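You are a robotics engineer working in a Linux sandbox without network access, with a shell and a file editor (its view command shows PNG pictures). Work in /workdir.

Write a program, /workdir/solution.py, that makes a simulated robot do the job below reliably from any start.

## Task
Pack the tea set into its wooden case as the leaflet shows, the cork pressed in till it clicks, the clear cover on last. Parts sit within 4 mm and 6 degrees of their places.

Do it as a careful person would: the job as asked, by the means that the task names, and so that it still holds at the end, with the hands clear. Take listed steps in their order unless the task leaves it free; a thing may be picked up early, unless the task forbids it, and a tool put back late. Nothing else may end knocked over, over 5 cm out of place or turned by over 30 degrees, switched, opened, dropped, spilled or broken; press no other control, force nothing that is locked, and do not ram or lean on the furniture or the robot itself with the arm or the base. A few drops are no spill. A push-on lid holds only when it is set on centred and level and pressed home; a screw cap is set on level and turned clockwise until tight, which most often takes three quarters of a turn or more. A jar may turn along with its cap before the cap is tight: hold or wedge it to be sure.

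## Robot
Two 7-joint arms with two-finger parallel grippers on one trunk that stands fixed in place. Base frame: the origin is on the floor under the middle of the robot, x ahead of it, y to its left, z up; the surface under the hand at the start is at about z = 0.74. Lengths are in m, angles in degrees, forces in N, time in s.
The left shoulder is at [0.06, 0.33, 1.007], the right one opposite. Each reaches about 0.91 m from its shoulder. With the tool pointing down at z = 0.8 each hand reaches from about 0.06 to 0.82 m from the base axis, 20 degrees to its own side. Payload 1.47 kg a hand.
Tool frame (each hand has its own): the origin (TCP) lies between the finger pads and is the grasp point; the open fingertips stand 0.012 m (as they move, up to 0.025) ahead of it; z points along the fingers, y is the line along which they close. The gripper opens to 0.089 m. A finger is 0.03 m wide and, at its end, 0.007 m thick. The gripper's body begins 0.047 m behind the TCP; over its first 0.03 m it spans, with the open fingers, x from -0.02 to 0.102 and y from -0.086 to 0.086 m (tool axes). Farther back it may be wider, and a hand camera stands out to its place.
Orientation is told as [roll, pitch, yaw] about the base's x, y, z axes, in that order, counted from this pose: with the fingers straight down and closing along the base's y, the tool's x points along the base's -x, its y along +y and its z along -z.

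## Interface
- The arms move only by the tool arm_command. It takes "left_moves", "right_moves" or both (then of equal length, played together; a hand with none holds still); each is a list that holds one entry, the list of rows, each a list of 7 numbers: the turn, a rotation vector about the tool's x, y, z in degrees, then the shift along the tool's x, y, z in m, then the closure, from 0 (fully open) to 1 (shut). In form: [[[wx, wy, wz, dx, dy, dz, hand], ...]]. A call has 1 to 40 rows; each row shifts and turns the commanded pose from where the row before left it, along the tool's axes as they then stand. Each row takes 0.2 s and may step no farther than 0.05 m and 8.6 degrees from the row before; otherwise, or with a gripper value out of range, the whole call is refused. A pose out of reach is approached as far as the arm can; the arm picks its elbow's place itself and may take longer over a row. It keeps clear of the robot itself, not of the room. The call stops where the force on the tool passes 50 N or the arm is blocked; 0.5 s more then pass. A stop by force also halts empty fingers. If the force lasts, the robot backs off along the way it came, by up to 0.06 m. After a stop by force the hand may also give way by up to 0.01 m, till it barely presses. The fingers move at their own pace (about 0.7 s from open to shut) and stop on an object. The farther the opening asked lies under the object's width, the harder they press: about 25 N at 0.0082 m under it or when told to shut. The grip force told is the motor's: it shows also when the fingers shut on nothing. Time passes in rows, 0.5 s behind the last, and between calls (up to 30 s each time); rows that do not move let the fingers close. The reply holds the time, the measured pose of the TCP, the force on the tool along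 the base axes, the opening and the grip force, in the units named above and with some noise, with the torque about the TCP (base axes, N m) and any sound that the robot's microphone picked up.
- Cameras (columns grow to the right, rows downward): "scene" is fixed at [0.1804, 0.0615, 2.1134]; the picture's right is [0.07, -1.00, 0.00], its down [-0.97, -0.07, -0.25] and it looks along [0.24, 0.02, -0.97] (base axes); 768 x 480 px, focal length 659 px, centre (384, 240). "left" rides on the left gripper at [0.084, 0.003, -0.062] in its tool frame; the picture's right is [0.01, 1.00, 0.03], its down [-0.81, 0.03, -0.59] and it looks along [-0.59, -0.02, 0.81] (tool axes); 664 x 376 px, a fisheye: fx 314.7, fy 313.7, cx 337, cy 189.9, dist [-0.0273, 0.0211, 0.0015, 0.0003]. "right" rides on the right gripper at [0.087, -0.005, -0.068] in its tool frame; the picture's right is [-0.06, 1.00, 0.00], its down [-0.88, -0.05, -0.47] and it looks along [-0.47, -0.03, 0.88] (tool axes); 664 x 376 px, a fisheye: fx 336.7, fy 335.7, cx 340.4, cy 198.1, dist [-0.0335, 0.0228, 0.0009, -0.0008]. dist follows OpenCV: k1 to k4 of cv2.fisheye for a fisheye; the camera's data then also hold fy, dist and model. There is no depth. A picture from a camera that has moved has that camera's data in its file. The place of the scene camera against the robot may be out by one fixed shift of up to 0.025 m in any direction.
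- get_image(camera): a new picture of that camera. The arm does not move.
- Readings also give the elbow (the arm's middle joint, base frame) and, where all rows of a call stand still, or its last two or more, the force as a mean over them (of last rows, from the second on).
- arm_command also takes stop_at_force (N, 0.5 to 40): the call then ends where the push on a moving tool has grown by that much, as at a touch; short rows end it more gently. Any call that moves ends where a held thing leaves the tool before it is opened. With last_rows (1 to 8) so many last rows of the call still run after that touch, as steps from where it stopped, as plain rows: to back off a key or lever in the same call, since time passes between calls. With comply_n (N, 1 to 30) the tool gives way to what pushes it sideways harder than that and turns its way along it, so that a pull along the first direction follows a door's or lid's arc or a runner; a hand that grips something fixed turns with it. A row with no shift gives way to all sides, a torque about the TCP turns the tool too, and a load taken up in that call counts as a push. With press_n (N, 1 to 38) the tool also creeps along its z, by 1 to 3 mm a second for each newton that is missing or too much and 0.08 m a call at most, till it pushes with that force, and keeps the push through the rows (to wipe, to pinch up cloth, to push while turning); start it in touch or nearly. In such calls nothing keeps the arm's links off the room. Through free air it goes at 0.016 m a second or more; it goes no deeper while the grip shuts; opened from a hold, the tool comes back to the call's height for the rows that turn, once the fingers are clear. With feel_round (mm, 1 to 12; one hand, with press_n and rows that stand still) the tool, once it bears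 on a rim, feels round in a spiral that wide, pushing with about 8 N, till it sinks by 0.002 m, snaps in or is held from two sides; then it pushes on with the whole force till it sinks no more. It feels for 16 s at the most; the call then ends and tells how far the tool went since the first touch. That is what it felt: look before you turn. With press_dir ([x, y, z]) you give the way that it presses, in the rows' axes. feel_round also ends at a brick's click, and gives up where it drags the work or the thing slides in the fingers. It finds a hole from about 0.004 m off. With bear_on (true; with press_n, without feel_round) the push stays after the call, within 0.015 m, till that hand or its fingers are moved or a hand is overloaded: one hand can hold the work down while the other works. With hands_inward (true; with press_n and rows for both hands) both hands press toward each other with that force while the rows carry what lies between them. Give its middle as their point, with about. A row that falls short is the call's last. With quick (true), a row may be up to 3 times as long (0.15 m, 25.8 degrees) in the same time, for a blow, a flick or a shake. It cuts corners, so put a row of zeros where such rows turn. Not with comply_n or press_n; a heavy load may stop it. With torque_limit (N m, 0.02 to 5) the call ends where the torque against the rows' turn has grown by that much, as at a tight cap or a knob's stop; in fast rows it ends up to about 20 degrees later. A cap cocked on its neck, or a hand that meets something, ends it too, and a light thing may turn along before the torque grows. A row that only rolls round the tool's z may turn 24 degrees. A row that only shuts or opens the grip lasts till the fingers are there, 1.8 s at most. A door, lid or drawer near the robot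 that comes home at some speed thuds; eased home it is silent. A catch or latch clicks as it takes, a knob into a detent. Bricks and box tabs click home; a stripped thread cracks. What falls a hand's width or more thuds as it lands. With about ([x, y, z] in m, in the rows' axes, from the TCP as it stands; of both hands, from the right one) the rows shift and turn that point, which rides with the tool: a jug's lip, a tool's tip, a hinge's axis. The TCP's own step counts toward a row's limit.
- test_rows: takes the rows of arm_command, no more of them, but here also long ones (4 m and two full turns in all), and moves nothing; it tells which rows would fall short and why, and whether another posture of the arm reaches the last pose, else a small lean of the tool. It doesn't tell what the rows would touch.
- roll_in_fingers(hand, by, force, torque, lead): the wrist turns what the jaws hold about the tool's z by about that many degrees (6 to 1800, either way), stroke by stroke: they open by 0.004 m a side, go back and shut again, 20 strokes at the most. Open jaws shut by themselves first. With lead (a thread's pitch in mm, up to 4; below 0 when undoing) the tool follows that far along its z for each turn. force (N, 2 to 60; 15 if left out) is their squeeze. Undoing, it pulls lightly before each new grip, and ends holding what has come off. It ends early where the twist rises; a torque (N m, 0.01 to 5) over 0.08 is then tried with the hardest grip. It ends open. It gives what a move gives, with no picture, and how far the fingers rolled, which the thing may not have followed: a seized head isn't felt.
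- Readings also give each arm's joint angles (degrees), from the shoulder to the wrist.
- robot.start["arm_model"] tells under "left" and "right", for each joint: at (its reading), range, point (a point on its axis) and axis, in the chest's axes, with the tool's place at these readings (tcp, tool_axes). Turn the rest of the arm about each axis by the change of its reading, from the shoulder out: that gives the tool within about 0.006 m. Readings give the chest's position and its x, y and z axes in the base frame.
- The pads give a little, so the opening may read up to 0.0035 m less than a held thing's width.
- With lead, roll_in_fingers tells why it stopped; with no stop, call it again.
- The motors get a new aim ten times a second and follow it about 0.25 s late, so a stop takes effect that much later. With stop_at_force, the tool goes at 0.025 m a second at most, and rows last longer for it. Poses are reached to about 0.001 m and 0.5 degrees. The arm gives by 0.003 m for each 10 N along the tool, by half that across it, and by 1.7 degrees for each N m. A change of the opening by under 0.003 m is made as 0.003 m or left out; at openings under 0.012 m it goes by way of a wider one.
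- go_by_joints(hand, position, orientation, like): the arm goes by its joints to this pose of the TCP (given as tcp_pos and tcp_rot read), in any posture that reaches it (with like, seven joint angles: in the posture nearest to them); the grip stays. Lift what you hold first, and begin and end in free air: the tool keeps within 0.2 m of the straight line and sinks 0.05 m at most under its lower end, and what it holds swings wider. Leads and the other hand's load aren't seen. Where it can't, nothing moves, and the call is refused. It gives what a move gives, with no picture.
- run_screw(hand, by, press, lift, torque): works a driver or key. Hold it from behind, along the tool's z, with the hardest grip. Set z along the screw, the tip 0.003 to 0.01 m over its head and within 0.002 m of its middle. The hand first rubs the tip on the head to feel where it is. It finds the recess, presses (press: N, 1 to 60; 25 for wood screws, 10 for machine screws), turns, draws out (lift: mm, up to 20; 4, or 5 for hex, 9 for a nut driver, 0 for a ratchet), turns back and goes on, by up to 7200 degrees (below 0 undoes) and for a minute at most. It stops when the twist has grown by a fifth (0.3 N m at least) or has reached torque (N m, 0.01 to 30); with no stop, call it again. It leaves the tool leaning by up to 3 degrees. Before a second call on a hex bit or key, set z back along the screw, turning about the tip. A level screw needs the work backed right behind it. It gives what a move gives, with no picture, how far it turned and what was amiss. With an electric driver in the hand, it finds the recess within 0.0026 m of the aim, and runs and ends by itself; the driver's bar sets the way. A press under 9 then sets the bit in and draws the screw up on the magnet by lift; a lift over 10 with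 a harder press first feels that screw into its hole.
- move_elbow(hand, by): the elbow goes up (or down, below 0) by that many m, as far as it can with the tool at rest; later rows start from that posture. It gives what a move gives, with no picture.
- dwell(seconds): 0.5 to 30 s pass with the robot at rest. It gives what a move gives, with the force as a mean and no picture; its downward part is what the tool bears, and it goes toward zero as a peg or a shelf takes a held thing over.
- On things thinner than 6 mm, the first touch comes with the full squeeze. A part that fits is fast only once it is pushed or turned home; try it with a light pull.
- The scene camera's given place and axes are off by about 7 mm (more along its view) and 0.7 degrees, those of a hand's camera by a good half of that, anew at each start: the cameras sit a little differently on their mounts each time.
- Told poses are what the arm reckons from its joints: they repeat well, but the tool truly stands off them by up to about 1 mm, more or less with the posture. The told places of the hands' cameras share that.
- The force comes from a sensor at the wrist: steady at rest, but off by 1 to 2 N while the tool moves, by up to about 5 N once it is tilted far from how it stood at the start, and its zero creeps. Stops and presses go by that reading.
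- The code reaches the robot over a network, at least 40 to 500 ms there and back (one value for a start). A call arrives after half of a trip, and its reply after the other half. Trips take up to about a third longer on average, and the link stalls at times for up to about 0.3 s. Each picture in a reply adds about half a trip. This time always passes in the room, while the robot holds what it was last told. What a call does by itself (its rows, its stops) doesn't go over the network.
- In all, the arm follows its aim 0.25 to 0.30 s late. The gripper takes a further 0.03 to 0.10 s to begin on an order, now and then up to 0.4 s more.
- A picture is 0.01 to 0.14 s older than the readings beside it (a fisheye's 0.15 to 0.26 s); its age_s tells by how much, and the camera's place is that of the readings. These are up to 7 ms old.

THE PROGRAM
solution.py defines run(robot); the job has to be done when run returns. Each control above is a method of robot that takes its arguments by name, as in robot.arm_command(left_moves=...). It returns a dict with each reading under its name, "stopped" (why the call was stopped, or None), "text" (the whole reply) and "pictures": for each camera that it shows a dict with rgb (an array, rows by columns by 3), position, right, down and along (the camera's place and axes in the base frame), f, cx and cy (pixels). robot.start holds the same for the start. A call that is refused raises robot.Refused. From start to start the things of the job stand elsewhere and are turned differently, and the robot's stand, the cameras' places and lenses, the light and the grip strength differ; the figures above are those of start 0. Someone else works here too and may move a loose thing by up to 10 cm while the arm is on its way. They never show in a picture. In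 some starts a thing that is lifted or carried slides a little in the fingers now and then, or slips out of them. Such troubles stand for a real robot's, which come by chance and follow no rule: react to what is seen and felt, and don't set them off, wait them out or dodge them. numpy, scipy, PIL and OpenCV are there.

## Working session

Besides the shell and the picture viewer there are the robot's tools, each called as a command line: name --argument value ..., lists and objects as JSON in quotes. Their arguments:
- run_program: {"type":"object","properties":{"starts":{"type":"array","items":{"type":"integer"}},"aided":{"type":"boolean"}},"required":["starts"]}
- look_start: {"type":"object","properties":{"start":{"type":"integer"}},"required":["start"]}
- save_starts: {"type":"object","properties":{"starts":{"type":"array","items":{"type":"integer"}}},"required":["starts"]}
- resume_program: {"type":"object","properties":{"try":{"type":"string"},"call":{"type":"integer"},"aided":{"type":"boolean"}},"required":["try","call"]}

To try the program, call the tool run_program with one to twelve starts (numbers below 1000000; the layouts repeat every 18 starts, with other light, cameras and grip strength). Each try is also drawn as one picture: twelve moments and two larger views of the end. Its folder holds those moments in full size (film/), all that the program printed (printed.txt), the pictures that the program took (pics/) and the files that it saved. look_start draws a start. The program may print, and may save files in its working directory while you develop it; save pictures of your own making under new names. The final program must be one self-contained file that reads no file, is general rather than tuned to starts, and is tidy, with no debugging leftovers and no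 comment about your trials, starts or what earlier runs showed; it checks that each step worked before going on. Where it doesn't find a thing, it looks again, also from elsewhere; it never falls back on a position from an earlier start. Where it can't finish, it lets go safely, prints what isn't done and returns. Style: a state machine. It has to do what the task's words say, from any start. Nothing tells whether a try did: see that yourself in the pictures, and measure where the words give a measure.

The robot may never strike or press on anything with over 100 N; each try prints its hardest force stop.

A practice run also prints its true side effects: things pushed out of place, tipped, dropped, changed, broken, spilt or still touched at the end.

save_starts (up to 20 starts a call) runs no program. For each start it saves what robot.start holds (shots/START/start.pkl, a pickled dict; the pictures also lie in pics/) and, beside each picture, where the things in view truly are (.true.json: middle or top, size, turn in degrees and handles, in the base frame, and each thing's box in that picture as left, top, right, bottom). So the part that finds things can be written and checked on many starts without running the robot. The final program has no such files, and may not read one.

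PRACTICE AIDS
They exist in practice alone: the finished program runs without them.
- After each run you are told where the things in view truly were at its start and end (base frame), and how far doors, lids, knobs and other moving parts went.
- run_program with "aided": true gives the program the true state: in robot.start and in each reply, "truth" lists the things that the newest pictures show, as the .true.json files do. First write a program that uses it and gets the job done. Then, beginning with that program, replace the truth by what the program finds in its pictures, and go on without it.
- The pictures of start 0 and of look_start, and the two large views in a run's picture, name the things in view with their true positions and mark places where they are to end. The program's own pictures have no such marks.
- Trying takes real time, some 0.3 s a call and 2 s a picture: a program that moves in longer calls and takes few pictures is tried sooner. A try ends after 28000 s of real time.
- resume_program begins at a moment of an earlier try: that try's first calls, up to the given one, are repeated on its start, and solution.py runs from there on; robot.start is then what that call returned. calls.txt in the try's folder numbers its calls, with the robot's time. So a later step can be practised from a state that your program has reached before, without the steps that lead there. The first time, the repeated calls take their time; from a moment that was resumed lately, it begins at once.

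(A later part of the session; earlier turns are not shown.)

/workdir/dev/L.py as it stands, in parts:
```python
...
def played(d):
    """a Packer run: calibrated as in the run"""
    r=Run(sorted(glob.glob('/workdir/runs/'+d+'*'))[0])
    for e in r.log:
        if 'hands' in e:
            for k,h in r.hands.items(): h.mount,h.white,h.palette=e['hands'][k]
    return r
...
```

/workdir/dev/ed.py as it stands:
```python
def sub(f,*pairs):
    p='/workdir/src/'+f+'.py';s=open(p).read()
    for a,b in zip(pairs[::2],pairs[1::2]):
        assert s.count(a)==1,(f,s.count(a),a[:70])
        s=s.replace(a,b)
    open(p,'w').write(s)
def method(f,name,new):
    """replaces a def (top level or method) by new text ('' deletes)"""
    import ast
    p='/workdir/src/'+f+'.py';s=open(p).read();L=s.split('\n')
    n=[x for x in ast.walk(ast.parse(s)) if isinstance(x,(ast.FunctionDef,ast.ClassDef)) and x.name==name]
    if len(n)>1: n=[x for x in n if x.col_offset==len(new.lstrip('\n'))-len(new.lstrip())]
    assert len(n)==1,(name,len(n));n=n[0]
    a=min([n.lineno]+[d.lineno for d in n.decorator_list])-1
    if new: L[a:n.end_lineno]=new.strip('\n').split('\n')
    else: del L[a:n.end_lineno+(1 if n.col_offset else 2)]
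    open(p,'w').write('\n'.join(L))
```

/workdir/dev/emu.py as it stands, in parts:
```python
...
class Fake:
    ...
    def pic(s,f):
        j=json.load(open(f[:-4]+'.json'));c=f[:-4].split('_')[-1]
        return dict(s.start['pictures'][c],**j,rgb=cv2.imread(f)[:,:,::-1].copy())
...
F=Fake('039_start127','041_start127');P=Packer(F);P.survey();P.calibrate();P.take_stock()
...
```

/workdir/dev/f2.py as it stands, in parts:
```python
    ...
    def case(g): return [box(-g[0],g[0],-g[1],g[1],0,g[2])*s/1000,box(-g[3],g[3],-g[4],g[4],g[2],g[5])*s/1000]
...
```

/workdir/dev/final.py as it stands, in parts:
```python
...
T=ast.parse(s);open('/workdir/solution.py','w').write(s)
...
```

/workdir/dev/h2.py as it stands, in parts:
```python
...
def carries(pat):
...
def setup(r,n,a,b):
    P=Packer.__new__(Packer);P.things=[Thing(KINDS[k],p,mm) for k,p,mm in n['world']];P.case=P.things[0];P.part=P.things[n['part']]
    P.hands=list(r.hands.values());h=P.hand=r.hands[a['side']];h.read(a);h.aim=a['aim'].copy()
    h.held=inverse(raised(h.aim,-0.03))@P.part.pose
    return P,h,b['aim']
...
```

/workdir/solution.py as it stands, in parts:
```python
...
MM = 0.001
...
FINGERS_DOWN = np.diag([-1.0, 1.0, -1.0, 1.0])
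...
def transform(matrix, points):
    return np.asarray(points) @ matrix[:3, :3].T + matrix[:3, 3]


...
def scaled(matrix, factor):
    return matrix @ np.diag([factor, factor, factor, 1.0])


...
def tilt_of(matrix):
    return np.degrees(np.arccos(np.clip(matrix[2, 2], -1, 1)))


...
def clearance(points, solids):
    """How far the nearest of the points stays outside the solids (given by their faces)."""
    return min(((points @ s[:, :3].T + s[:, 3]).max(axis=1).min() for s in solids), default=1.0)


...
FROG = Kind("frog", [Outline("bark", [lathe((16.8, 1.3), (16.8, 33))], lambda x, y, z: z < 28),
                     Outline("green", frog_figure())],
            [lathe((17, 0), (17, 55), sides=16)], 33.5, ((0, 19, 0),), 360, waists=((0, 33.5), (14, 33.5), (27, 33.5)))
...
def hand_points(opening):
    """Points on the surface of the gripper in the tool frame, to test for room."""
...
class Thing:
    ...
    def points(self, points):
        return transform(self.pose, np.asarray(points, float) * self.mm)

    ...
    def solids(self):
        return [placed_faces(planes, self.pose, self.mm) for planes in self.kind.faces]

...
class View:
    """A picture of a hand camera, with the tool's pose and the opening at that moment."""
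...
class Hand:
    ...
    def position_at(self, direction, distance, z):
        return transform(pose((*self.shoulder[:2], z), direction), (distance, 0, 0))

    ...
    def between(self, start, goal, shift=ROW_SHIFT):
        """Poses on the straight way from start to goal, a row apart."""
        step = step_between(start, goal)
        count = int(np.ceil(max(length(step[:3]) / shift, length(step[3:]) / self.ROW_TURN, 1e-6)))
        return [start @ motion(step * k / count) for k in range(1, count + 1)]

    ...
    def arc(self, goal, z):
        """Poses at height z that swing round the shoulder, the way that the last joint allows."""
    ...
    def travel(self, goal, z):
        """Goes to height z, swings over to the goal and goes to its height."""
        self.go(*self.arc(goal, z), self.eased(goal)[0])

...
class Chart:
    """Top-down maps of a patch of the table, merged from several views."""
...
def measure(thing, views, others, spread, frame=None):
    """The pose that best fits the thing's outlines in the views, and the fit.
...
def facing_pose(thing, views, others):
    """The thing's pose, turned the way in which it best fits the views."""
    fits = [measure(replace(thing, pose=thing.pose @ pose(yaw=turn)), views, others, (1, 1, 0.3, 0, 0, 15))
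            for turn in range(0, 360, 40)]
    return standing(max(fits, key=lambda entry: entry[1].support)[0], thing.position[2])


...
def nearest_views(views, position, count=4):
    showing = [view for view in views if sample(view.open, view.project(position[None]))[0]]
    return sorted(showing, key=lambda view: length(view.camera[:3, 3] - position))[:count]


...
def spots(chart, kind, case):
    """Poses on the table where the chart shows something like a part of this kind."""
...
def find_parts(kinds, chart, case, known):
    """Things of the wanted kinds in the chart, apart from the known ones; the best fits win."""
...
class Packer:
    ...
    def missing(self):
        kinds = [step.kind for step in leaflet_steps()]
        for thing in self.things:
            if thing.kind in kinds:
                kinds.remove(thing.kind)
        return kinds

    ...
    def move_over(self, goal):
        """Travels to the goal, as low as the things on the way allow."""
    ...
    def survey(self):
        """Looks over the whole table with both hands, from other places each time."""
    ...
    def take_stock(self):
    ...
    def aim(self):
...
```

View /workdir/my/end039.png

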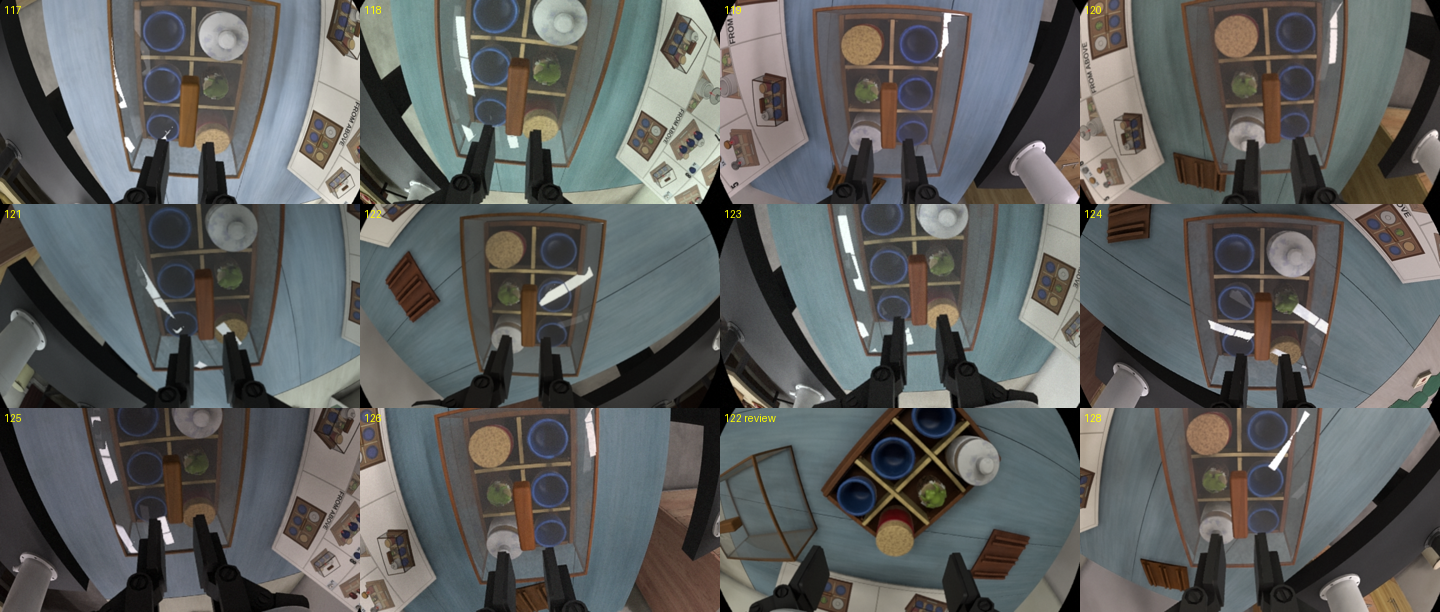

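```bash
cd /workdir/dev; python3 - <<'E'
from ed import sub
sub('h_pack','''        """Travels to the goal, as low as the things on the way allow."""
''','''        """Travels to the goal low over the table, and climbs only shortly before a thing that is in the way."""
''')
sub('h_pack','''        lean = max(tilt_of(tool @ FINGERS_DOWN) for tool in (hand.aim, goal))
        for z in np.arange(table + 0.08 + min(lean, 90) * 2 * MM, table + 0.3, 0.01):
            swept = np.concatenate([transform(tool, points) for tool in hand.arc(goal, z)])
            if swept[:, 2].min() > table + 0.066 and clearance(swept, solids) > 0.02:
                break
        hand.travel(goal, max(z, min(goal[2, 3], hand.aim[2, 3])))
''','''
        def cramped(tool):
            body = transform(tool, points)
            return body[:, 2].min() < table + 0.066 or clearance(body, solids) < 0.02

        lean = max(tilt_of(tool @ FINGERS_DOWN) for tool in (hand.aim, goal))
        heights, hurdle = np.zeros(len(hand.arc(goal, table))), 0
        for z in np.arange(table + 0.08 + min(lean, 90) * 2 * MM, table + 0.3, 0.01):
            heights[max(hurdle - 2, 0):] = max(z, min(goal[2, 3], hand.aim[2, 3]))
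            hurdle = next((row for row, tool in enumerate(hand.arc(goal, z)) if cramped(tool)), None)
            if hurdle is None:
                break
        hand.travel(goal, heights)
''')
sub('d_hand','''        """Poses at height z that swing round the shoulder, the way that the last joint allows."""''',
'''        """Poses at height z (one, or one for each) that swing round the shoulder, as the last joint allows."""''')
sub('d_hand','''        for direction, distance, yaw, *lean in np.linspace(start, end, count):
            position = self.position_at(direction, distance, z)
''','''        for (direction, distance, yaw, *lean), height in zip(np.linspace(start, end, count), np.full(count, z)):
            position = self.position_at(direction, distance, height)
''')
sub('h_pack','''        self.things += found
''','''        if self.step:
            found = [thing for thing in found if self.overhang(thing.position) < 0.12]
        self.things += found
''')
sub('h_pack','''    def free_spots(self):
''','''    def overhang(self, points):
        """How far the points reach beyond the patch of the table on which the set stood."""
        return (points[..., :2] @ self.table[:, :2].T + self.table[:, 2]).max()

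    def free_spots(self):
''')
sub('h_pack','''            foot = transform(spot, 0.6 * part.mm * part.kind.corners)[:, :2]
            on_table = (foot @ self.table[:, :2].T + self.table[:, 2]).max() < 0
''','''            on_table = self.overhang(transform(spot, 0.6 * part.mm * part.kind.corners)) < 0
''')
E
cat >> emu.py <<'E'
del h.travel;h.held=None
P.things,P.part=P.others,None
F.files=[f for f in F.files if int(f.split('/')[-1][:3])>=243]
P.survey();nx=P.take_stock();print('missing',[k.name for k in P.missing()],'next',nx.__name__,[(round(s,2),t.position,round(P.overhang(t.position),2)) for s,t in find_parts.c])
E
python3 emu.py | tail -3 | cut -c1-260
cat > h4.py <<'E'
from h2 import *
seen=set();M=[];T=[]
for name,out in list(carries('0[234]'))[::-1]:
    k=int(name.split('start')[1])%18
    if k in seen or len(out)<7 or name[:3] in('020','028','029','030'): continue
    seen.add(k);r=played(name)
    for n,a,b in out:
        P,h,goal=setup(r,n,a,b);Z=[];h.travel=lambda g,z:Z.append(z)
        if tilt_of(P.part.pose)>1: continue
        t=time.process_time();P.move_over(goal);T.append(time.process_time()-t);z=Z[0]
        pts=np.r_[hand_points(h.opening),transform(scaled(h.held,P.part.mm),P.part.kind.skin)];S=[s for t in P.others for s in t.solids()];c=[]
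        for zz in (z,z.max()):
            A=h.arc(goal,zz);c.append(clearance(np.concatenate([transform(t,pts) for u,v in zip(A,A[1:]) for t in h.between(u,v,0.01)]),S))
        M.append((*c,z.max()-z[0]))
M=np.array(M)*1000;print(len(M),'least room new/old',M[:,0].min(),M[:,1].min(),'start lower: share',(M[:,2]>1).mean(),'max',M[:,2].max(),'cpu',max(T))
E
python3 h4.py; python3 final.py; cp ../solution.py sol_043.py; rm -rf src_043; cp -r ../src src_043
```

```text
-57.38886973479534 0.8133333333333334
z [0.856 0.856 0.856 0.866 0.906 0.906 0.906 0.906 0.906 0.906 0.906 0.906 0.906] goal yaw 103.4969398703371 [([0.414, -0.055], 123), ([0.437, -0.028], 121), ([0.459, 0.001], 119), ([0.478, 0.03], 118), ([0.496, 0.061], 116), ([0.51, 0.093], 115), ([0.523, 0.1
missing ['frog'] next survey []
207 least room new/old 17.231931047835825 17.231931047835825 start lower: share 0.391304347826087 max 50.00000000000004 cpu 0.1123021099999999
unused ['__init__', '_']
undefined {'trouble'}
2050 lines; over 120: []
```

```bash
cd /workdir; cmp solution.py dev/sol_043.py && python3 -m py_compile solution.py && echo "tidy build in place"; cd dev; cat >> emu.py <<'E'
for n in (278,281):
    v=View(P.hands[1],F.pic(f'/workdir/runs/039_start127/pics/{n}_right.png'),0.088);print('looked from',v.tool[:3,3])
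ch=Chart(P.views,P.case.position,(0.4,0.65),2.5*MM)
for place,score in islice(spots(ch,FROG,P.case),7):
    t=Thing(FROG,place,P.case.mm);V=nearest_views(ch.views,t.position)
    if V:
        t.pose=facing_pose(t,V,P.things);t.pose,f=measure(t,V,P.things,(4,4,0,0,0,2));print('cand',t.position,round(score,2),round(f.support,2),f.count,'overhang',round(P.overhang(t.position),2))
E
python3 emu.py | grep "^looked\|^cand"
```

```text
tidy build in place
looked from [0.504 0.044 1.001]
looked from [ 0.545 -0.013  1.   ]
cand [ 0.597 -0.318  0.736] 0.29 0.11 22 overhang 0.26
cand [0.798 0.221 0.736] 0.26 0.41 29 overhang -0.16
cand [ 0.54  -0.318  0.736] 0.25 0.13 27 overhang 0.26
cand [ 0.573 -0.321  0.736] 0.18 0.04 6 overhang 0.26
cand [ 0.585 -0.294  0.736] 0.18 0.12 28 overhang 0.24
```

run_program --starts '[145,129,130,131,132,133,134,135,136,138,140,143]'

```text
start 145: the program ran to its end; ended at 600 s after 331 calls; force stops 0; side effects: none; picture: runs/043_start145/film.png
truly, at the start (base frame, m): long divider middle [0.519, 0.602, 0.757], turned -77.0 degrees; short divider middle [0.444, 0.584, 0.757], turned 99.0 degrees; short divider middle [0.492, 0.591, 0.757], turned 99.0 degrees; small blue cup middle [0.62, 0.458, 0.758], turned 176.0 degrees; small blue cup middle [0.368, 0.178, 0.758], turned -116.0 degrees; small blue cup middle [0.503, 0.036, 0.758], turned 71.0 degrees; white brewing mug middle [0.344, 0.259, 0.76], turned -86.0 degrees; steel infuser middle [0.336, 0.675, 0.757], turned -154.0 degrees; white mug lid middle [0.375, 0.55, 0.752], turned -44.0 degrees; small red caddy middle [0.306, 0.456, 0.762], turned 18.0 degrees; tea frog middle [0.414, -0.054, 0.764], turned -57.0 degrees; clear cover middle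 [0.65, 0.081, 0.796], turned -76.0 degrees; cork stopper middle [0.597, 0.632, 0.747], turned 103.0 degrees; divider rest middle [0.492, 0.591, 0.743], turned -81.0 degrees; tea set case middle [0.515, 0.319, 0.752], turned -77.0 degrees
truly, at the end (base frame, m): long divider middle [0.518, 0.319, 0.76], turned -77.0 degrees; short divider middle [0.526, 0.284, 0.76], turned 13.0 degrees; short divider middle [0.509, 0.354, 0.76], turned 13.0 degrees; small blue cup middle [0.466, 0.38, 0.767], turned 175.0 degrees; small blue cup middle [0.483, 0.31, 0.767], turned -87.0 degrees; small blue cup middle [0.499, 0.24, 0.767], turned 99.0 degrees; white brewing mug middle [0.536, 0.398, 0.77], turned -58.0 degrees; steel infuser middle [0.536, 0.397, 0.784], turned 160.0 degrees; white mug lid middle [0.536, 0.397, 0.815], turned -76.0 degrees; small red caddy middle [0.57, 0.258, 0.772], turned -13.0 degrees; tea frog middle [0.553, 0.329, 0.774], turned -76.0 degrees; clear cover middle [0.519, 0.319, 0.806], turned -77.0 degrees; cork stopper middle [0.57, 0.258, 0.802], turned 56.0 degrees; divider rest middle [0.492, 0.591, 0.743], turned -81.0 degrees; green mailer left front ear middle [0.52, -0.433, 0.737], turned to -0.0 degrees (shut 90.0, open 0.0); green mailer front wall middle [0.544, -0.538, 0.737], turned to 0.0 degrees (shut 90.0, open 0.0)
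truly, parts that move: green mailer left front ear turns from 90 (shut) to 0 (open) degrees: -0 at the start, -0 to -0 on the way, -0 at the end; green mailer front wall turns from 90 (shut) to 0 (open) degrees: 0 at the start, 0 to 0 on the way, 0 at the end; green mailer left inner wall turns from 90 (shut) to 0 (open) degrees: -0 at the start, -0 to -0 on the way, -0 at the end; green mailer left wall top turns from 90 (shut) to 0 (open) degrees: -0 at the start, -0 to -0 on the way, -0 at the end
The tea set is packed.

start 129: the program ran to its end; ended at 665 s after 357 calls; force stops 0; side effects: none; picture: runs/043_start129/film.png
truly, at the start (base frame, m): long divider middle [0.62, 0.364, 0.762], turned -76.0 degrees; short divider middle [0.553, 0.357, 0.762], turned 96.0 degrees; short divider middle [0.582, 0.356, 0.762], turned 98.0 degrees; small blue cup middle [0.627, 0.157, 0.763], turned -97.0 degrees; small blue cup middle [0.433, 0.332, 0.763], turned 150.0 degrees; small blue cup middle [0.284, -0.053, 0.763], turned 43.0 degrees; white brewing mug middle [0.312, -0.15, 0.765], turned -109.0 degrees; steel infuser middle [0.26, -0.207, 0.762], turned 38.0 degrees; white mug lid middle [0.371, -0.066, 0.757], turned -21.0 degrees; small red caddy middle [0.439, 0.473, 0.767], turned -116.0 degrees; tea frog middle [0.335, 0.197, 0.769], turned 3.0 degrees; clear cover middle [0.528, -0.192, 0.799], turned -115.0 degrees; cork stopper middle [0.324, 0.033, 0.752], turned -164.0 degrees; tea set case middle [0.474, 0.1, 0.757], turned -95.0 degrees; divider rest middle [0.599, 0.361, 0.748], turned -84.0 degrees
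truly, at the end (base frame, m): long divider middle [0.479, 0.099, 0.765], turned -94.0 degrees; short divider middle [0.476, 0.065, 0.765], turned -4.0 degrees; short divider middle [0.481, 0.134, 0.765], turned -4.0 degrees; small blue cup middle [0.448, 0.17, 0.772], turned -100.0 degrees; small blue cup middle [0.442, 0.102, 0.772], turned 116.0 degrees; small blue cup middle [0.438, 0.033, 0.772], turned 69.0 degrees; white brewing mug middle [0.517, 0.167, 0.774], turned -68.0 degrees; steel infuser middle [0.518, 0.166, 0.787], turned 95.0 degrees; white mug lid middle [0.518, 0.166, 0.817], turned 4.0 degrees; small red caddy middle [0.508, 0.029, 0.776], turned -165.0 degrees; tea frog middle [0.513, 0.097, 0.778], turned -92.0 degrees; clear cover middle [0.479, 0.101, 0.809], turned -94.0 degrees; cork stopper middle [0.508, 0.029, 0.805], turned -153.0 degrees; green mailer left inner wall middle [0.334, -0.536, 0.743], turned to -0.0 degrees (shut 90.0, open 0.0); green mailer left wall top middle [0.332, -0.571, 0.743], turned to -0.0 degrees (shut 90.0, open 0.0); green mailer left outer wall middle [0.329, -0.608, 0.743], turned to -0.0 degrees (shut 90.0, open 0.0)
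truly, parts that move: green mailer left inner wall turns from 90 (shut) to 0 (open) degrees: -0 at the start, -0 to -0 on the way, -0 at the end; green mailer left wall top turns from 90 (shut) to 0 (open) degrees: -0 at the start, -0 to -0 on the way, -0 at the end; green mailer left outer wall turns from 90 (shut) to 0 (open) degrees: -0 at the start, -0 to -0 on the way, -0 at the end
The tea set is packed.

start 130: the program ran to its end; ended at 727 s after 377 calls; force stops 0; side effects: none; picture: runs/043_start130/film.png
truly, at the start (base frame, m): long divider middle [0.408, 0.534, 0.766], turned -62.0 degrees; short divider middle [0.344, 0.496, 0.766], turned 119.0 degrees; short divider middle [0.385, 0.519, 0.766], turned 119.0 degrees; small blue cup middle [0.573, 0.091, 0.767], turned 82.0 degrees; small blue cup middle [0.408, 0.086, 0.767], turned 124.0 degrees; small blue cup middle [0.266, 0.64, 0.767], turned 55.0 degrees; white brewing mug middle [0.495, 0.041, 0.77], turned -60.0 degrees; steel infuser middle [0.263, 0.459, 0.766], turned 142.0 degrees; white mug lid middle [0.321, 0.012, 0.762], turned -35.0 degrees; small red caddy middle [0.346, 0.179, 0.772], turned 27.0 degrees; tea frog middle [0.313, 0.347, 0.774], turned -109.0 degrees; clear cover middle [0.634, -0.128, 0.804], turned 11.0 degrees; cork stopper middle [0.611, 0.334, 0.757], turned 60.0 degrees; divider rest middle [0.385, 0.519, 0.753], turned -61.0 degrees; tea set case middle [0.473, 0.282, 0.762], turned -74.0 degrees
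truly, at the end (base frame, m): long divider middle [0.476, 0.281, 0.77], turned -74.0 degrees; short divider middle [0.485, 0.249, 0.77], turned 16.0 degrees; short divider middle [0.466, 0.315, 0.77], turned 16.0 degrees; small blue cup middle [0.424, 0.339, 0.777], turned 113.0 degrees; small blue cup middle [0.462, 0.205, 0.777], turned 141.0 degrees; small blue cup middle [0.442, 0.273, 0.777], turned -4.0 degrees; white brewing mug middle [0.49, 0.358, 0.779], turned -21.0 degrees; white mug lid middle [0.489, 0.358, 0.822], turned 26.0 degrees; small red caddy middle [0.529, 0.225, 0.781], turned 47.0 degrees; tea frog middle [0.509, 0.291, 0.783], turned -74.0 degrees; clear cover middle [0.476, 0.282, 0.814], turned 106.0 degrees; cork stopper middle [0.529, 0.225, 0.81], turned 46.0 degrees; divider rest middle [0.385, 0.519, 0.753], turned -61.0 degrees; green mailer left front ear middle [0.435, -0.483, 0.747], turned to -0.0 degrees (shut 90.0, open 0.0); green mailer front wall middle [0.453, -0.589, 0.747], turned to 0.0 degrees (shut 90.0, open 0.0); green mailer left wall top middle [0.507, -0.418, 0.747], turned to -0.0 degrees (shut 90.0, open 0.0)
truly, parts that move: green mailer left front ear turns from 90 (shut) to 0 (open) degrees: -0 at the start, -0 to -0 on the way, -0 at the end; green mailer front wall turns from 90 (shut) to 0 (open) degrees: 0 at the start, 0 to 0 on the way, 0 at the end; green mailer left inner wall turns from 90 (shut) to 0 (open) degrees: -0 at the start, -0 to -0 on the way, -0 at the end; green mailer left wall top turns from 90 (shut) to 0 (open) degrees: -0 at the start, -0 to -0 on the way, -0 at the end
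Setback in carry: the part slipped out of the fingers.
The tea set is packed.

start 131: the program ran to its end; ended at 638 s after 353 calls; force stops 0; side effects: none; picture: runs/043_start131/film.png
truly, at the start (base frame, m): long divider middle [0.663, 0.336, 0.761], turned -113.0 degrees; short divider middle [0.586, 0.353, 0.761], turned 62.0 degrees; short divider middle [0.617, 0.353, 0.761], turned 68.0 degrees; small blue cup middle [0.774, 0.302, 0.762], turned 46.0 degrees; small blue cup middle [0.37, -0.031, 0.762], turned -17.0 degrees; small blue cup middle [0.448, 0.482, 0.762], turned 154.0 degrees; white brewing mug middle [0.47, -0.121, 0.764], turned -4.0 degrees; steel infuser middle [0.477, 0.368, 0.761], turned 88.0 degrees; white mug lid middle [0.322, -0.175, 0.756], turned -155.0 degrees; small red caddy middle [0.709, 0.098, 0.766], turned -169.0 degrees; tea frog middle [0.353, 0.095, 0.769], turned 173.0 degrees; clear cover middle [0.584, -0.327, 0.8], turned -60.0 degrees; cork stopper middle [0.433, 0.228, 0.751], turned -32.0 degrees; tea set case middle [0.563, 0.075, 0.756], turned -72.0 degrees; divider rest middle [0.617, 0.353, 0.747], turned -112.0 degrees
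truly, at the end (base frame, m): long divider middle [0.563, 0.073, 0.764], turned -72.0 degrees; short divider middle [0.574, 0.039, 0.764], turned 18.0 degrees; short divider middle [0.552, 0.107, 0.764], turned 19.0 degrees; small blue cup middle [0.506, 0.128, 0.772], turned 19.0 degrees; small blue cup middle [0.55, -0.007, 0.772], turned -28.0 degrees; small blue cup middle [0.529, 0.062, 0.772], turned 97.0 degrees; white brewing mug middle [0.575, 0.152, 0.774], turned 29.0 degrees; steel infuser middle [0.574, 0.152, 0.788], turned 61.0 degrees; white mug lid middle [0.574, 0.153, 0.819], turned -106.0 degrees; small red caddy middle [0.619, 0.016, 0.776], turned 179.0 degrees; tea frog middle [0.597, 0.084, 0.778], turned -71.0 degrees; clear cover middle [0.562, 0.072, 0.81], turned -72.0 degrees; cork stopper middle [0.619, 0.016, 0.806], turned -44.0 degrees; green mailer left inner wall middle [0.374, -0.544, 0.741], turned to -0.0 degrees (shut 90.0, open 0.0); green mailer left wall top middle [0.369, -0.58, 0.741], turned to -0.0 degrees (shut 90.0, open 0.0); green mailer left front ear middle [0.28, -0.619, 0.741], turned to -0.0 degrees (shut 90.0, open 0.0)
truly, parts that move: green mailer left inner wall turns from 90 (shut) to 0 (open) degrees: -0 at the start, -0 to -0 on the way, -0 at the end; green mailer left wall top turns from 90 (shut) to 0 (open) degrees: -0 at the start, -0 to -0 on the way, -0 at the end; green mailer left front ear turns from 90 (shut) to 0 (open) degrees: -0 at the start, -0 to -0 on the way, -0 at the end
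Setback in locate: the cup is not where it was.
The tea set is packed.

start 132: the program ran to its end; ended at 705 s after 348 calls; force stops 0; side effects: none; picture: runs/043_start132/film.png
truly, at the start (base frame, m): long divider middle [0.746, 0.252, 0.758], turned -86.0 degrees; short divider middle [0.677, 0.273, 0.758], turned 92.0 degrees; short divider middle [0.724, 0.274, 0.758], turned 93.0 degrees; small blue cup middle [0.409, -0.243, 0.758], turned 113.0 degrees; small blue cup middle [0.394, 0.17, 0.758], turned 17.0 degrees; small blue cup middle [0.56, 0.269, 0.758], turned 21.0 degrees; white brewing mug middle [0.703, 0.112, 0.761], turned -95.0 degrees; steel infuser middle [0.453, 0.289, 0.758], turned -36.0 degrees; white mug lid middle [0.358, -0.038, 0.753], turned 95.0 degrees; small red caddy middle [0.494, 0.399, 0.763], turned -30.0 degrees; tea frog middle [0.371, 0.089, 0.765], turned -166.0 degrees; clear cover middle [0.566, -0.225, 0.795], turned 75.0 degrees; cork stopper middle [0.462, -0.156, 0.748], turned 87.0 degrees; tea set case middle [0.557, 0.035, 0.753], turned -102.0 degrees; divider rest middle [0.724, 0.274, 0.744], turned -88.0 degrees
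truly, at the end (base frame, m): long divider middle [0.559, 0.036, 0.761], turned 78.0 degrees; short divider middle [0.552, 0.001, 0.761], turned -12.0 degrees; short divider middle [0.565, 0.069, 0.761], turned -11.0 degrees; small blue cup middle [0.512, -0.027, 0.768], turned 116.0 degrees; small blue cup middle [0.524, 0.044, 0.768], turned 6.0 degrees; small blue cup middle [0.539, 0.111, 0.768], turned 10.0 degrees; white brewing mug middle [0.607, 0.097, 0.77], turned -106.0 degrees; steel infuser middle [0.607, 0.096, 0.783], turned -48.0 degrees; white mug lid middle [0.606, 0.097, 0.813], turned 127.0 degrees; small red caddy middle [0.579, -0.04, 0.772], turned -70.0 degrees; tea frog middle [0.592, 0.029, 0.774], turned -103.0 degrees; clear cover middle [0.559, 0.036, 0.805], turned 78.0 degrees; cork stopper middle [0.579, -0.04, 0.801], turned 75.0 degrees; green mailer left inner wall middle [0.339, -0.579, 0.738], turned to -0.0 degrees (shut 90.0, open 0.0); green mailer left wall top middle [0.332, -0.614, 0.738], turned to -0.0 degrees (shut 90.0, open 0.0); green mailer left outer wall middle [0.324, -0.65, 0.738], turned to -0.0 degrees (shut 90.0, open 0.0)
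truly, parts that move: green mailer left inner wall turns from 90 (shut) to 0 (open) degrees: -0 at the start, -0 to -0 on the way, -0 at the end; green mailer left wall top turns from 90 (shut) to 0 (open) degrees: -0 at the start, -0 to -0 on the way, -0 at the end; green mailer left outer wall turns from 90 (shut) to 0 (open) degrees: -0 at the start, -0 to -0 on the way, -0 at the end
Setback in locate: the caddy is not where it was.
The tea set is packed.

start 133: the program ran to its end; ended at 949 s after 480 calls; force stops 0; side effects: none; picture: runs/043_start133/film.png
truly, at the start (base frame, m): long divider middle [0.44, 0.641, 0.764], turned -65.0 degrees; short divider middle [0.356, 0.601, 0.764], turned 115.0 degrees; short divider middle [0.398, 0.621, 0.764], turned 115.0 degrees; small blue cup middle [0.639, 0.428, 0.765], turned -69.0 degrees; small blue cup middle [0.337, 0.419, 0.765], turned -57.0 degrees; small blue cup middle [0.505, 0.014, 0.765], turned -118.0 degrees; white brewing mug middle [0.533, -0.088, 0.767], turned -135.0 degrees; steel infuser middle [0.433, -0.085, 0.764], turned 82.0 degrees; white mug lid middle [0.282, 0.613, 0.759], turned -141.0 degrees; small red caddy middle [0.465, 0.14, 0.769], turned -117.0 degrees; tea frog middle [0.371, 0.276, 0.771], turned -87.0 degrees; clear cover middle [0.643, 0.104, 0.801], turned -74.0 degrees; cork stopper middle [0.364, 0.116, 0.754], turned 29.0 degrees; tea set case middle [0.51, 0.341, 0.759], turned -72.0 degrees; divider rest middle [0.398, 0.621, 0.75], turned -65.0 degrees; leaflet middle [0.795, 0.499, 0.876], turned -76.0 degrees
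truly, at the end (base frame, m): long divider middle [0.511, 0.343, 0.767], turned -72.0 degrees; short divider middle [0.522, 0.31, 0.767], turned 18.0 degrees; short divider middle [0.501, 0.376, 0.767], turned -162.0 degrees; small blue cup middle [0.457, 0.397, 0.774], turned -66.0 degrees; small blue cup middle [0.477, 0.333, 0.774], turned -70.0 degrees; small blue cup middle [0.5, 0.268, 0.774], turned -85.0 degrees; white brewing mug middle [0.522, 0.42, 0.776], turned -87.0 degrees; steel infuser middle [0.524, 0.42, 0.789], turned 147.0 degrees; white mug lid middle [0.524, 0.42, 0.819], turned 48.0 degrees; small red caddy middle [0.564, 0.288, 0.778], turned -99.0 degrees; tea frog middle [0.544, 0.354, 0.78], turned -72.0 degrees; clear cover middle [0.511, 0.343, 0.81], turned -72.0 degrees; cork stopper middle [0.564, 0.288, 0.807], turned 61.0 degrees; divider rest middle [0.399, 0.622, 0.75], turned -65.0 degrees; tea set case middle [0.511, 0.343, 0.759], turned -72.0 degrees; green mailer left front ear middle [0.542, -0.468, 0.745], turned to -0.0 degrees (shut 90.0, open 0.0)
truly, parts that move: green mailer left front ear turns from 90 (shut) to 0 (open) degrees: -0 at the start, -0 to -0 on the way, -0 at the end; green mailer left inner wall turns from 90 (shut) to 0 (open) degrees: -0 at the start, -0 to -0 on the way, -0 at the end; green mailer left wall top turns from 90 (shut) to 0 (open) degrees: -0 at the start, -0 to -0 on the way, -0 at the end; green mailer left outer wall turns from 90 (shut) to 0 (open) degrees: -0 at the start, -0 to -0 on the way, -0 at the end; green mailer front wall turns from 90 (shut) to 0 (open) degrees: 0 at the start, 0 to 0 on the way, 0 at the end
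Setback in pick: the part slipped out of the fingers.
Setback in carry: the part slipped out of the fingers.
Setback in carry: the part slipped out of the fingers.
Setback in pick: the fingers missed the lid.
Setback in pick: the fingers missed the lid.
Setback in pick: the part slipped out of the fingers.
Setback in locate: the cover is not where it was.
The tea set is packed.

start 134: the program ran to its end; ended at 679 s after 351 calls; force stops 0; side effects: none; picture: runs/043_start134/film.png
truly, at the start (base frame, m): long divider middle [0.515, 0.618, 0.767], turned -77.0 degrees; short divider middle [0.429, 0.598, 0.767], turned 103.0 degrees; short divider middle [0.472, 0.608, 0.767], turned 103.0 degrees; small blue cup middle [0.338, 0.63, 0.768], turned 79.0 degrees; small blue cup middle [0.35, 0.543, 0.768], turned -65.0 degrees; small blue cup middle [0.295, 0.469, 0.768], turned 96.0 degrees; white brewing mug middle [0.362, 0.107, 0.77], turned 74.0 degrees; steel infuser middle [0.287, 0.733, 0.767], turned 84.0 degrees; white mug lid middle [0.445, -0.043, 0.762], turned 26.0 degrees; small red caddy middle [0.4, 0.033, 0.772], turned -49.0 degrees; tea frog middle [0.659, 0.243, 0.774], turned 47.0 degrees; clear cover middle [0.537, 0.137, 0.803], turned -70.0 degrees; cork stopper middle [0.327, 0.317, 0.758], turned 44.0 degrees; tea set case middle [0.455, 0.384, 0.762], turned -73.0 degrees; divider rest middle [0.472, 0.608, 0.754], turned -77.0 degrees; tea brick middle [0.647, -0.196, 0.755], turned 27.0 degrees
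truly, at the end (base frame, m): long divider middle [0.462, 0.385, 0.77], turned -74.0 degrees; short divider middle [0.471, 0.354, 0.77], turned 16.0 degrees; short divider middle [0.453, 0.417, 0.77], turned 17.0 degrees; small blue cup middle [0.414, 0.439, 0.777], turned 52.0 degrees; small blue cup middle [0.432, 0.374, 0.777], turned -93.0 degrees; small blue cup middle [0.45, 0.312, 0.777], turned 67.0 degrees; white brewing mug middle [0.475, 0.457, 0.779], turned 120.0 degrees; steel infuser middle [0.477, 0.458, 0.791], turned 40.0 degrees; white mug lid middle [0.477, 0.457, 0.82], turned 88.0 degrees; small red caddy middle [0.514, 0.33, 0.781], turned -2.0 degrees; tea frog middle [0.495, 0.394, 0.783], turned -74.0 degrees; clear cover middle [0.463, 0.384, 0.812], turned -74.0 degrees; cork stopper middle [0.514, 0.33, 0.808], turned 45.0 degrees; tea set case middle [0.462, 0.385, 0.762], turned -74.0 degrees; green mailer front wall middle [0.495, -0.472, 0.749], turned to 0.0 degrees (shut 90.0, open 0.0); green mailer left front ear middle [0.47, -0.367, 0.749], turned to -0.0 degrees (shut 90.0, open 0.0)
truly, parts that move: green mailer front wall turns from 90 (shut) to 0 (open) degrees: 0 at the start, 0 to 0 on the way, 0 at the end; green mailer left front ear turns from 90 (shut) to 0 (open) degrees: -0 at the start, -0 to -0 on the way, -0 at the end; green mailer left inner wall turns from 90 (shut) to 0 (open) degrees: -0 at the start, -0 to -0 on the way, -0 at the end; green mailer left wall top turns from 90 (shut) to 0 (open) degrees: -0 at the start, -0 to -0 on the way, -0 at the end; green mailer left outer wall turns from 90 (shut) to 0 (open) degrees: -0 at the start, -0 to -0 on the way, -0 at the end
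Setback in locate: the frog is not where it was.
The tea set is packed.

start 135: the program ran to its end; ended at 646 s after 348 calls; force stops 0; side effects: none; picture: runs/043_start135/film.png
truly, at the start (base frame, m): long divider middle [0.661, 0.37, 0.767], turned -106.0 degrees; short divider middle [0.576, 0.393, 0.767], turned -106.0 degrees; short divider middle [0.618, 0.381, 0.767], turned -106.0 degrees; small blue cup middle [0.371, 0.228, 0.767], turned 96.0 degrees; small blue cup middle [0.393, -0.089, 0.767], turned -69.0 degrees; small blue cup middle [0.379, 0.107, 0.767], turned 62.0 degrees; white brewing mug middle [0.345, -0.266, 0.77], turned -166.0 degrees; steel infuser middle [0.419, 0.478, 0.767], turned 125.0 degrees; white mug lid middle [0.385, 0.013, 0.762], turned -157.0 degrees; small red caddy middle [0.686, 0.029, 0.771], turned -116.0 degrees; tea frog middle [0.518, 0.429, 0.774], turned 130.0 degrees; clear cover middle [0.545, -0.177, 0.802], turned 152.0 degrees; cork stopper middle [0.386, 0.367, 0.758], turned -21.0 degrees; tea set case middle [0.536, 0.126, 0.762], turned -104.0 degrees; divider rest middle [0.618, 0.381, 0.754], turned -106.0 degrees
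truly, at the end (base frame, m): long divider middle [0.54, 0.124, 0.77], turned -104.0 degrees; short divider middle [0.532, 0.092, 0.77], turned 166.0 degrees; short divider middle [0.548, 0.155, 0.77], turned 166.0 degrees; small blue cup middle [0.508, 0.131, 0.776], turned 97.0 degrees; small blue cup middle [0.525, 0.194, 0.776], turned -24.0 degrees; small blue cup middle [0.492, 0.069, 0.776], turned 62.0 degrees; white brewing mug middle [0.587, 0.179, 0.778], turned -121.0 degrees; steel infuser middle [0.586, 0.178, 0.791], turned 96.0 degrees; white mug lid middle [0.586, 0.18, 0.819], turned -125.0 degrees; small red caddy middle [0.556, 0.052, 0.78], turned -115.0 degrees; tea frog middle [0.572, 0.116, 0.782], turned -103.0 degrees; clear cover middle [0.54, 0.124, 0.811], turned -104.0 degrees; cork stopper middle [0.556, 0.052, 0.808], turned -50.0 degrees; green mailer left inner wall middle [0.355, -0.5, 0.749], turned to -0.0 degrees (shut 90.0, open 0.0); green mailer left wall top middle [0.349, -0.536, 0.749], turned to -0.0 degrees (shut 90.0, open 0.0); green mailer left outer wall middle [0.343, -0.572, 0.749], turned to -0.0 degrees (shut 90.0, open 0.0)
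truly, parts that move: green mailer left inner wall turns from 90 (shut) to 0 (open) degrees: -0 at the start, -0 to -0 on the way, -0 at the end; green mailer left wall top turns from 90 (shut) to 0 (open) degrees: -0 at the start, -0 to -0 on the way, -0 at the end; green mailer left outer wall turns from 90 (shut) to 0 (open) degrees: -0 at the start, -0 to -0 on the way, -0 at the end
Setback in locate: the infuser is not where it was.
The tea set is packed.

start 136: the program ran to its end; ended at 695 s after 364 calls; force stops 0; side effects: none; picture: runs/043_start136/film.png
truly, at the start (base frame, m): long divider middle [0.735, 0.355, 0.769], turned -73.0 degrees; short divider middle [0.642, 0.327, 0.769], turned -73.0 degrees; short divider middle [0.688, 0.341, 0.769], turned 107.0 degrees; small blue cup middle [0.329, -0.234, 0.77], turned -35.0 degrees; small blue cup middle [0.502, 0.318, 0.77], turned 68.0 degrees; small blue cup middle [0.553, 0.488, 0.77], turned 174.0 degrees; white brewing mug middle [0.458, 0.382, 0.772], turned 128.0 degrees; steel infuser middle [0.706, -0.01, 0.769], turned 160.0 degrees; white mug lid middle [0.45, 0.25, 0.764], turned -109.0 degrees; small red caddy middle [0.38, 0.025, 0.775], turned 130.0 degrees; tea frog middle [0.407, 0.121, 0.777], turned -56.0 degrees; clear cover middle [0.538, -0.238, 0.809], turned 83.0 degrees; cork stopper middle [0.386, -0.115, 0.759], turned -155.0 degrees; divider rest middle [0.688, 0.341, 0.755], turned -73.0 degrees; tea set case middle [0.562, 0.097, 0.764], turned -107.0 degrees
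truly, at the end (base frame, m): long divider middle [0.566, 0.1, 0.772], turned -107.0 degrees; short divider middle [0.556, 0.066, 0.772], turned 163.0 degrees; short divider middle [0.576, 0.135, 0.772], turned -16.0 degrees; small blue cup middle [0.553, 0.18, 0.78], turned 9.0 degrees; small blue cup middle [0.531, 0.11, 0.78], turned 51.0 degrees; small blue cup middle [0.511, 0.043, 0.78], turned 131.0 degrees; white brewing mug middle [0.622, 0.16, 0.782], turned 96.0 degrees; steel infuser middle [0.622, 0.159, 0.796], turned -167.0 degrees; white mug lid middle [0.622, 0.16, 0.827], turned -111.0 degrees; small red caddy middle [0.58, 0.021, 0.784], turned 144.0 degrees; tea frog middle [0.6, 0.09, 0.787], turned -106.0 degrees; clear cover middle [0.566, 0.101, 0.818], turned 73.0 degrees; cork stopper middle [0.58, 0.021, 0.815], turned -157.0 degrees; green mailer left inner wall middle [0.348, -0.513, 0.749], turned to -0.0 degrees (shut 90.0, open 0.0); green mailer left wall top middle [0.34, -0.549, 0.749], turned to -0.0 degrees (shut 90.0, open 0.0); green mailer left outer wall middle [0.332, -0.584, 0.749], turned to -0.0 degrees (shut 90.0, open 0.0)
truly, parts that move: green mailer left inner wall turns from 90 (shut) to 0 (open) degrees: -0 at the start, -0 to -0 on the way, -0 at the end; green mailer left wall top turns from 90 (shut) to 0 (open) degrees: -0 at the start, -0 to -0 on the way, -0 at the end; green mailer left outer wall turns from 90 (shut) to 0 (open) degrees: -0 at the start, -0 to -0 on the way, -0 at the end
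Setback in pick: the part slipped out of the fingers.
Setback in locate: the cup is not where it was.
The tea set is packed.

start 138: the program ran to its end; ended at 776 s after 378 calls; force stops 0; side effects: none; picture: runs/043_start138/film.png
truly, at the start (base frame, m): long divider middle [0.742, 0.477, 0.766], turned -89.0 degrees; short divider middle [0.642, 0.479, 0.767], turned 90.0 degrees; short divider middle [0.685, 0.479, 0.767], turned 90.0 degrees; small blue cup middle [0.416, 0.231, 0.767], turned -131.0 degrees; small blue cup middle [0.511, 0.01, 0.767], turned 68.0 degrees; small blue cup middle [0.441, 0.051, 0.767], turned 98.0 degrees; white brewing mug middle [0.73, 0.244, 0.769], turned -71.0 degrees; steel infuser middle [0.507, 0.491, 0.767], turned 10.0 degrees; white mug lid middle [0.421, -0.084, 0.762], turned 133.0 degrees; small red caddy middle [0.519, -0.123, 0.771], turned -70.0 degrees; tea frog middle [0.439, 0.549, 0.773], turned 152.0 degrees; clear cover middle [0.676, -0.04, 0.802], turned -99.0 degrees; cork stopper middle [0.435, 0.412, 0.758], turned -48.0 degrees; divider rest middle [0.685, 0.479, 0.754], turned -90.0 degrees; tea set case middle [0.586, 0.223, 0.762], turned -76.0 degrees
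truly, at the end (base frame, m): long divider middle [0.589, 0.221, 0.769], turned -76.0 degrees; short divider middle [0.596, 0.189, 0.769], turned 14.0 degrees; short divider middle [0.581, 0.252, 0.769], turned 14.0 degrees; small blue cup middle [0.558, 0.212, 0.776], turned -133.0 degrees; small blue cup middle [0.542, 0.276, 0.776], turned 96.0 degrees; small blue cup middle [0.574, 0.151, 0.776], turned 111.0 degrees; white brewing mug middle [0.605, 0.29, 0.778], turned -72.0 degrees; steel infuser middle [0.606, 0.29, 0.79], turned -10.0 degrees; white mug lid middle [0.606, 0.29, 0.818], turned 177.0 degrees; small red caddy middle [0.635, 0.166, 0.78], turned -41.0 degrees; tea frog middle [0.621, 0.229, 0.782], turned -76.0 degrees; clear cover middle [0.589, 0.22, 0.81], turned -76.0 degrees; cork stopper middle [0.635, 0.166, 0.807], turned -80.0 degrees; green mailer left front ear middle [0.494, -0.516, 0.749], turned to -0.0 degrees (shut 90.0, open 0.0); green mailer front wall middle [0.504, -0.623, 0.749], turned to 0.0 degrees (shut 90.0, open 0.0); green mailer left wall top middle [0.571, -0.456, 0.749], turned to -0.0 degrees (shut 90.0, open 0.0)
truly, parts that move: green mailer left front ear turns from 90 (shut) to 0 (open) degrees: -0 at the start, -0 to -0 on the way, -0 at the end; green mailer front wall turns from 90 (shut) to 0 (open) degrees: 0 at the start, 0 to 0 on the way, 0 at the end; green mailer left wall top turns from 90 (shut) to 0 (open) degrees: -0 at the start, -0 to -0 on the way, -0 at the end; green mailer left inner wall turns from 90 (shut) to 0 (open) degrees: -0 at the start, -0 to -0 on the way, -0 at the end; green mailer left outer wall turns from 90 (shut) to 0 (open) degrees: -0 at the start, -0 to -0 on the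 way, -0 at the end
Setback in carry: the part slipped out of the fingers.
Setback in locate: the cover is not where it was.
The tea set is packed.

start 140: the program ran to its end; ended at 722 s after 352 calls; force stops 0; side effects: none; picture: runs/043_start140/film.png
truly, at the start (base frame, m): long divider middle [0.774, 0.252, 0.76], turned -99.0 degrees; short divider middle [0.687, 0.269, 0.76], turned 80.0 degrees; short divider middle [0.72, 0.275, 0.76], turned 80.0 degrees; small blue cup middle [0.431, 0.5, 0.761], turned 41.0 degrees; small blue cup middle [0.48, 0.287, 0.761], turned 150.0 degrees; small blue cup middle [0.46, -0.112, 0.761], turned -124.0 degrees; white brewing mug middle [0.414, -0.262, 0.763], turned -105.0 degrees; steel infuser middle [0.427, 0.221, 0.76], turned -76.0 degrees; white mug lid middle [0.579, 0.293, 0.755], turned 23.0 degrees; small red caddy middle [0.352, -0.103, 0.764], turned 118.0 degrees; tea frog middle [0.305, -0.264, 0.766], turned -61.0 degrees; clear cover middle [0.615, -0.182, 0.794], turned 101.0 degrees; cork stopper middle [0.51, 0.424, 0.751], turned 154.0 degrees; tea set case middle [0.563, 0.085, 0.755], turned -41.0 degrees
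truly, at the end (base frame, m): long divider middle [0.563, 0.08, 0.763], turned -41.0 degrees; short divider middle [0.586, 0.059, 0.763], turned 48.0 degrees; short divider middle [0.538, 0.101, 0.763], turned 48.0 degrees; small blue cup middle [0.541, 0.056, 0.769], turned -16.0 degrees; small blue cup middle [0.589, 0.014, 0.769], turned 123.0 degrees; small blue cup middle [0.494, 0.099, 0.769], turned -106.0 degrees; white brewing mug middle [0.537, 0.146, 0.771], turned -74.0 degrees; steel infuser middle [0.536, 0.145, 0.783], turned -86.0 degrees; white mug lid middle [0.536, 0.145, 0.811], turned 11.0 degrees; small red caddy middle [0.632, 0.062, 0.773], turned 150.0 degrees; tea frog middle [0.584, 0.103, 0.775], turned -41.0 degrees; clear cover middle [0.563, 0.079, 0.803], turned 139.0 degrees; cork stopper middle [0.632, 0.062, 0.8], turned 113.0 degrees; green mailer left inner wall middle [0.385, -0.544, 0.742], turned to -0.0 degrees (shut 90.0, open 0.0); green mailer left wall top middle [0.38, -0.58, 0.742], turned to -0.0 degrees (shut 90.0, open 0.0); green mailer left front ear middle [0.292, -0.621, 0.742], turned to -0.0 degrees (shut 90.0, open 0.0)
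truly, parts that move: green mailer left inner wall turns from 90 (shut) to 0 (open) degrees: -0 at the start, -0 to -0 on the way, -0 at the end; green mailer left wall top turns from 90 (shut) to 0 (open) degrees: -0 at the start, -0 to -0 on the way, -0 at the end; green mailer left front ear turns from 90 (shut) to 0 (open) degrees: -0 at the start, -0 to -0 on the way, -0 at the end; green mailer left outer wall turns from 90 (shut) to 0 (open) degrees: -0 at the start, -0 to -0 on the way, -0 at the end
Setback in locate: the mug is not where it was.
The tea set is packed.

start 143: the program ran to its end; ended at 865 s after 398 calls; force stops 0; side effects: none; picture: runs/043_start143/film.png
truly, at the start (base frame, m): long divider middle [0.487, 0.163, 0.767], turned -104.0 degrees; short divider middle [0.423, 0.175, 0.767], turned 71.0 degrees; short divider middle [0.478, 0.163, 0.767], turned 71.0 degrees; small blue cup middle [0.416, 0.275, 0.768], turned -80.0 degrees; small blue cup middle [0.298, -0.174, 0.768], turned 81.0 degrees; small blue cup middle [0.362, 0.072, 0.768], turned -81.0 degrees; white brewing mug middle [0.591, -0.073, 0.77], turned -33.0 degrees; steel infuser middle [0.596, 0.093, 0.767], turned -148.0 degrees; white mug lid middle [0.603, -0.216, 0.763], turned 120.0 degrees; small red caddy middle [0.347, -0.292, 0.772], turned -17.0 degrees; tea frog middle [0.296, 0.178, 0.774], turned -3.0 degrees; clear cover middle [0.607, -0.423, 0.801], turned 76.0 degrees; cork stopper middle [0.51, -0.23, 0.759], turned -163.0 degrees; divider rest middle [0.462, 0.162, 0.755], turned -109.0 degrees; tea set case middle [0.468, -0.073, 0.763], turned -91.0 degrees; leaflet middle [0.786, -0.109, 0.881], turned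 -92.0 degrees
truly, at the end (base frame, m): long divider middle [0.464, -0.071, 0.77], turned -91.0 degrees; short divider middle [0.463, -0.102, 0.77], turned -1.0 degrees; short divider middle [0.464, -0.041, 0.77], turned -1.0 degrees; small blue cup middle [0.433, -0.009, 0.776], turned -111.0 degrees; small blue cup middle [0.432, -0.07, 0.776], turned 80.0 degrees; small blue cup middle [0.431, -0.132, 0.776], turned -97.0 degrees; white brewing mug middle [0.495, -0.009, 0.778], turned -19.0 degrees; steel infuser middle [0.495, -0.01, 0.79], turned -163.0 degrees; white mug lid middle [0.495, -0.01, 0.817], turned 149.0 degrees; small red caddy middle [0.492, -0.134, 0.78], turned -3.0 degrees; tea frog middle [0.495, -0.072, 0.782], turned -90.0 degrees; clear cover middle [0.463, -0.071, 0.809], turned 89.0 degrees; cork stopper middle [0.492, -0.134, 0.806], turned -149.0 degrees; green mailer left inner wall middle [0.371, -0.716, 0.75], turned to -0.0 degrees (shut 90.0, open 0.0); tea brick middle [0.505, -0.681, 0.757], turned -28.0 degrees; green mailer left wall top middle [0.37, -0.752, 0.75], turned to -0.0 degrees (shut 90.0, open 0.0)
truly, parts that move: green mailer left inner wall turns from 90 (shut) to 0 (open) degrees: -0 at the start, -0 to -0 on the way, -0 at the end; green mailer left wall top turns from 90 (shut) to 0 (open) degrees: -0 at the start, -0 to -0 on the way, -0 at the end
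Setback in carry: the part slipped out of the fingers.
Setback in carry: the part slipped out of the fingers.
The tea set is packed.
```

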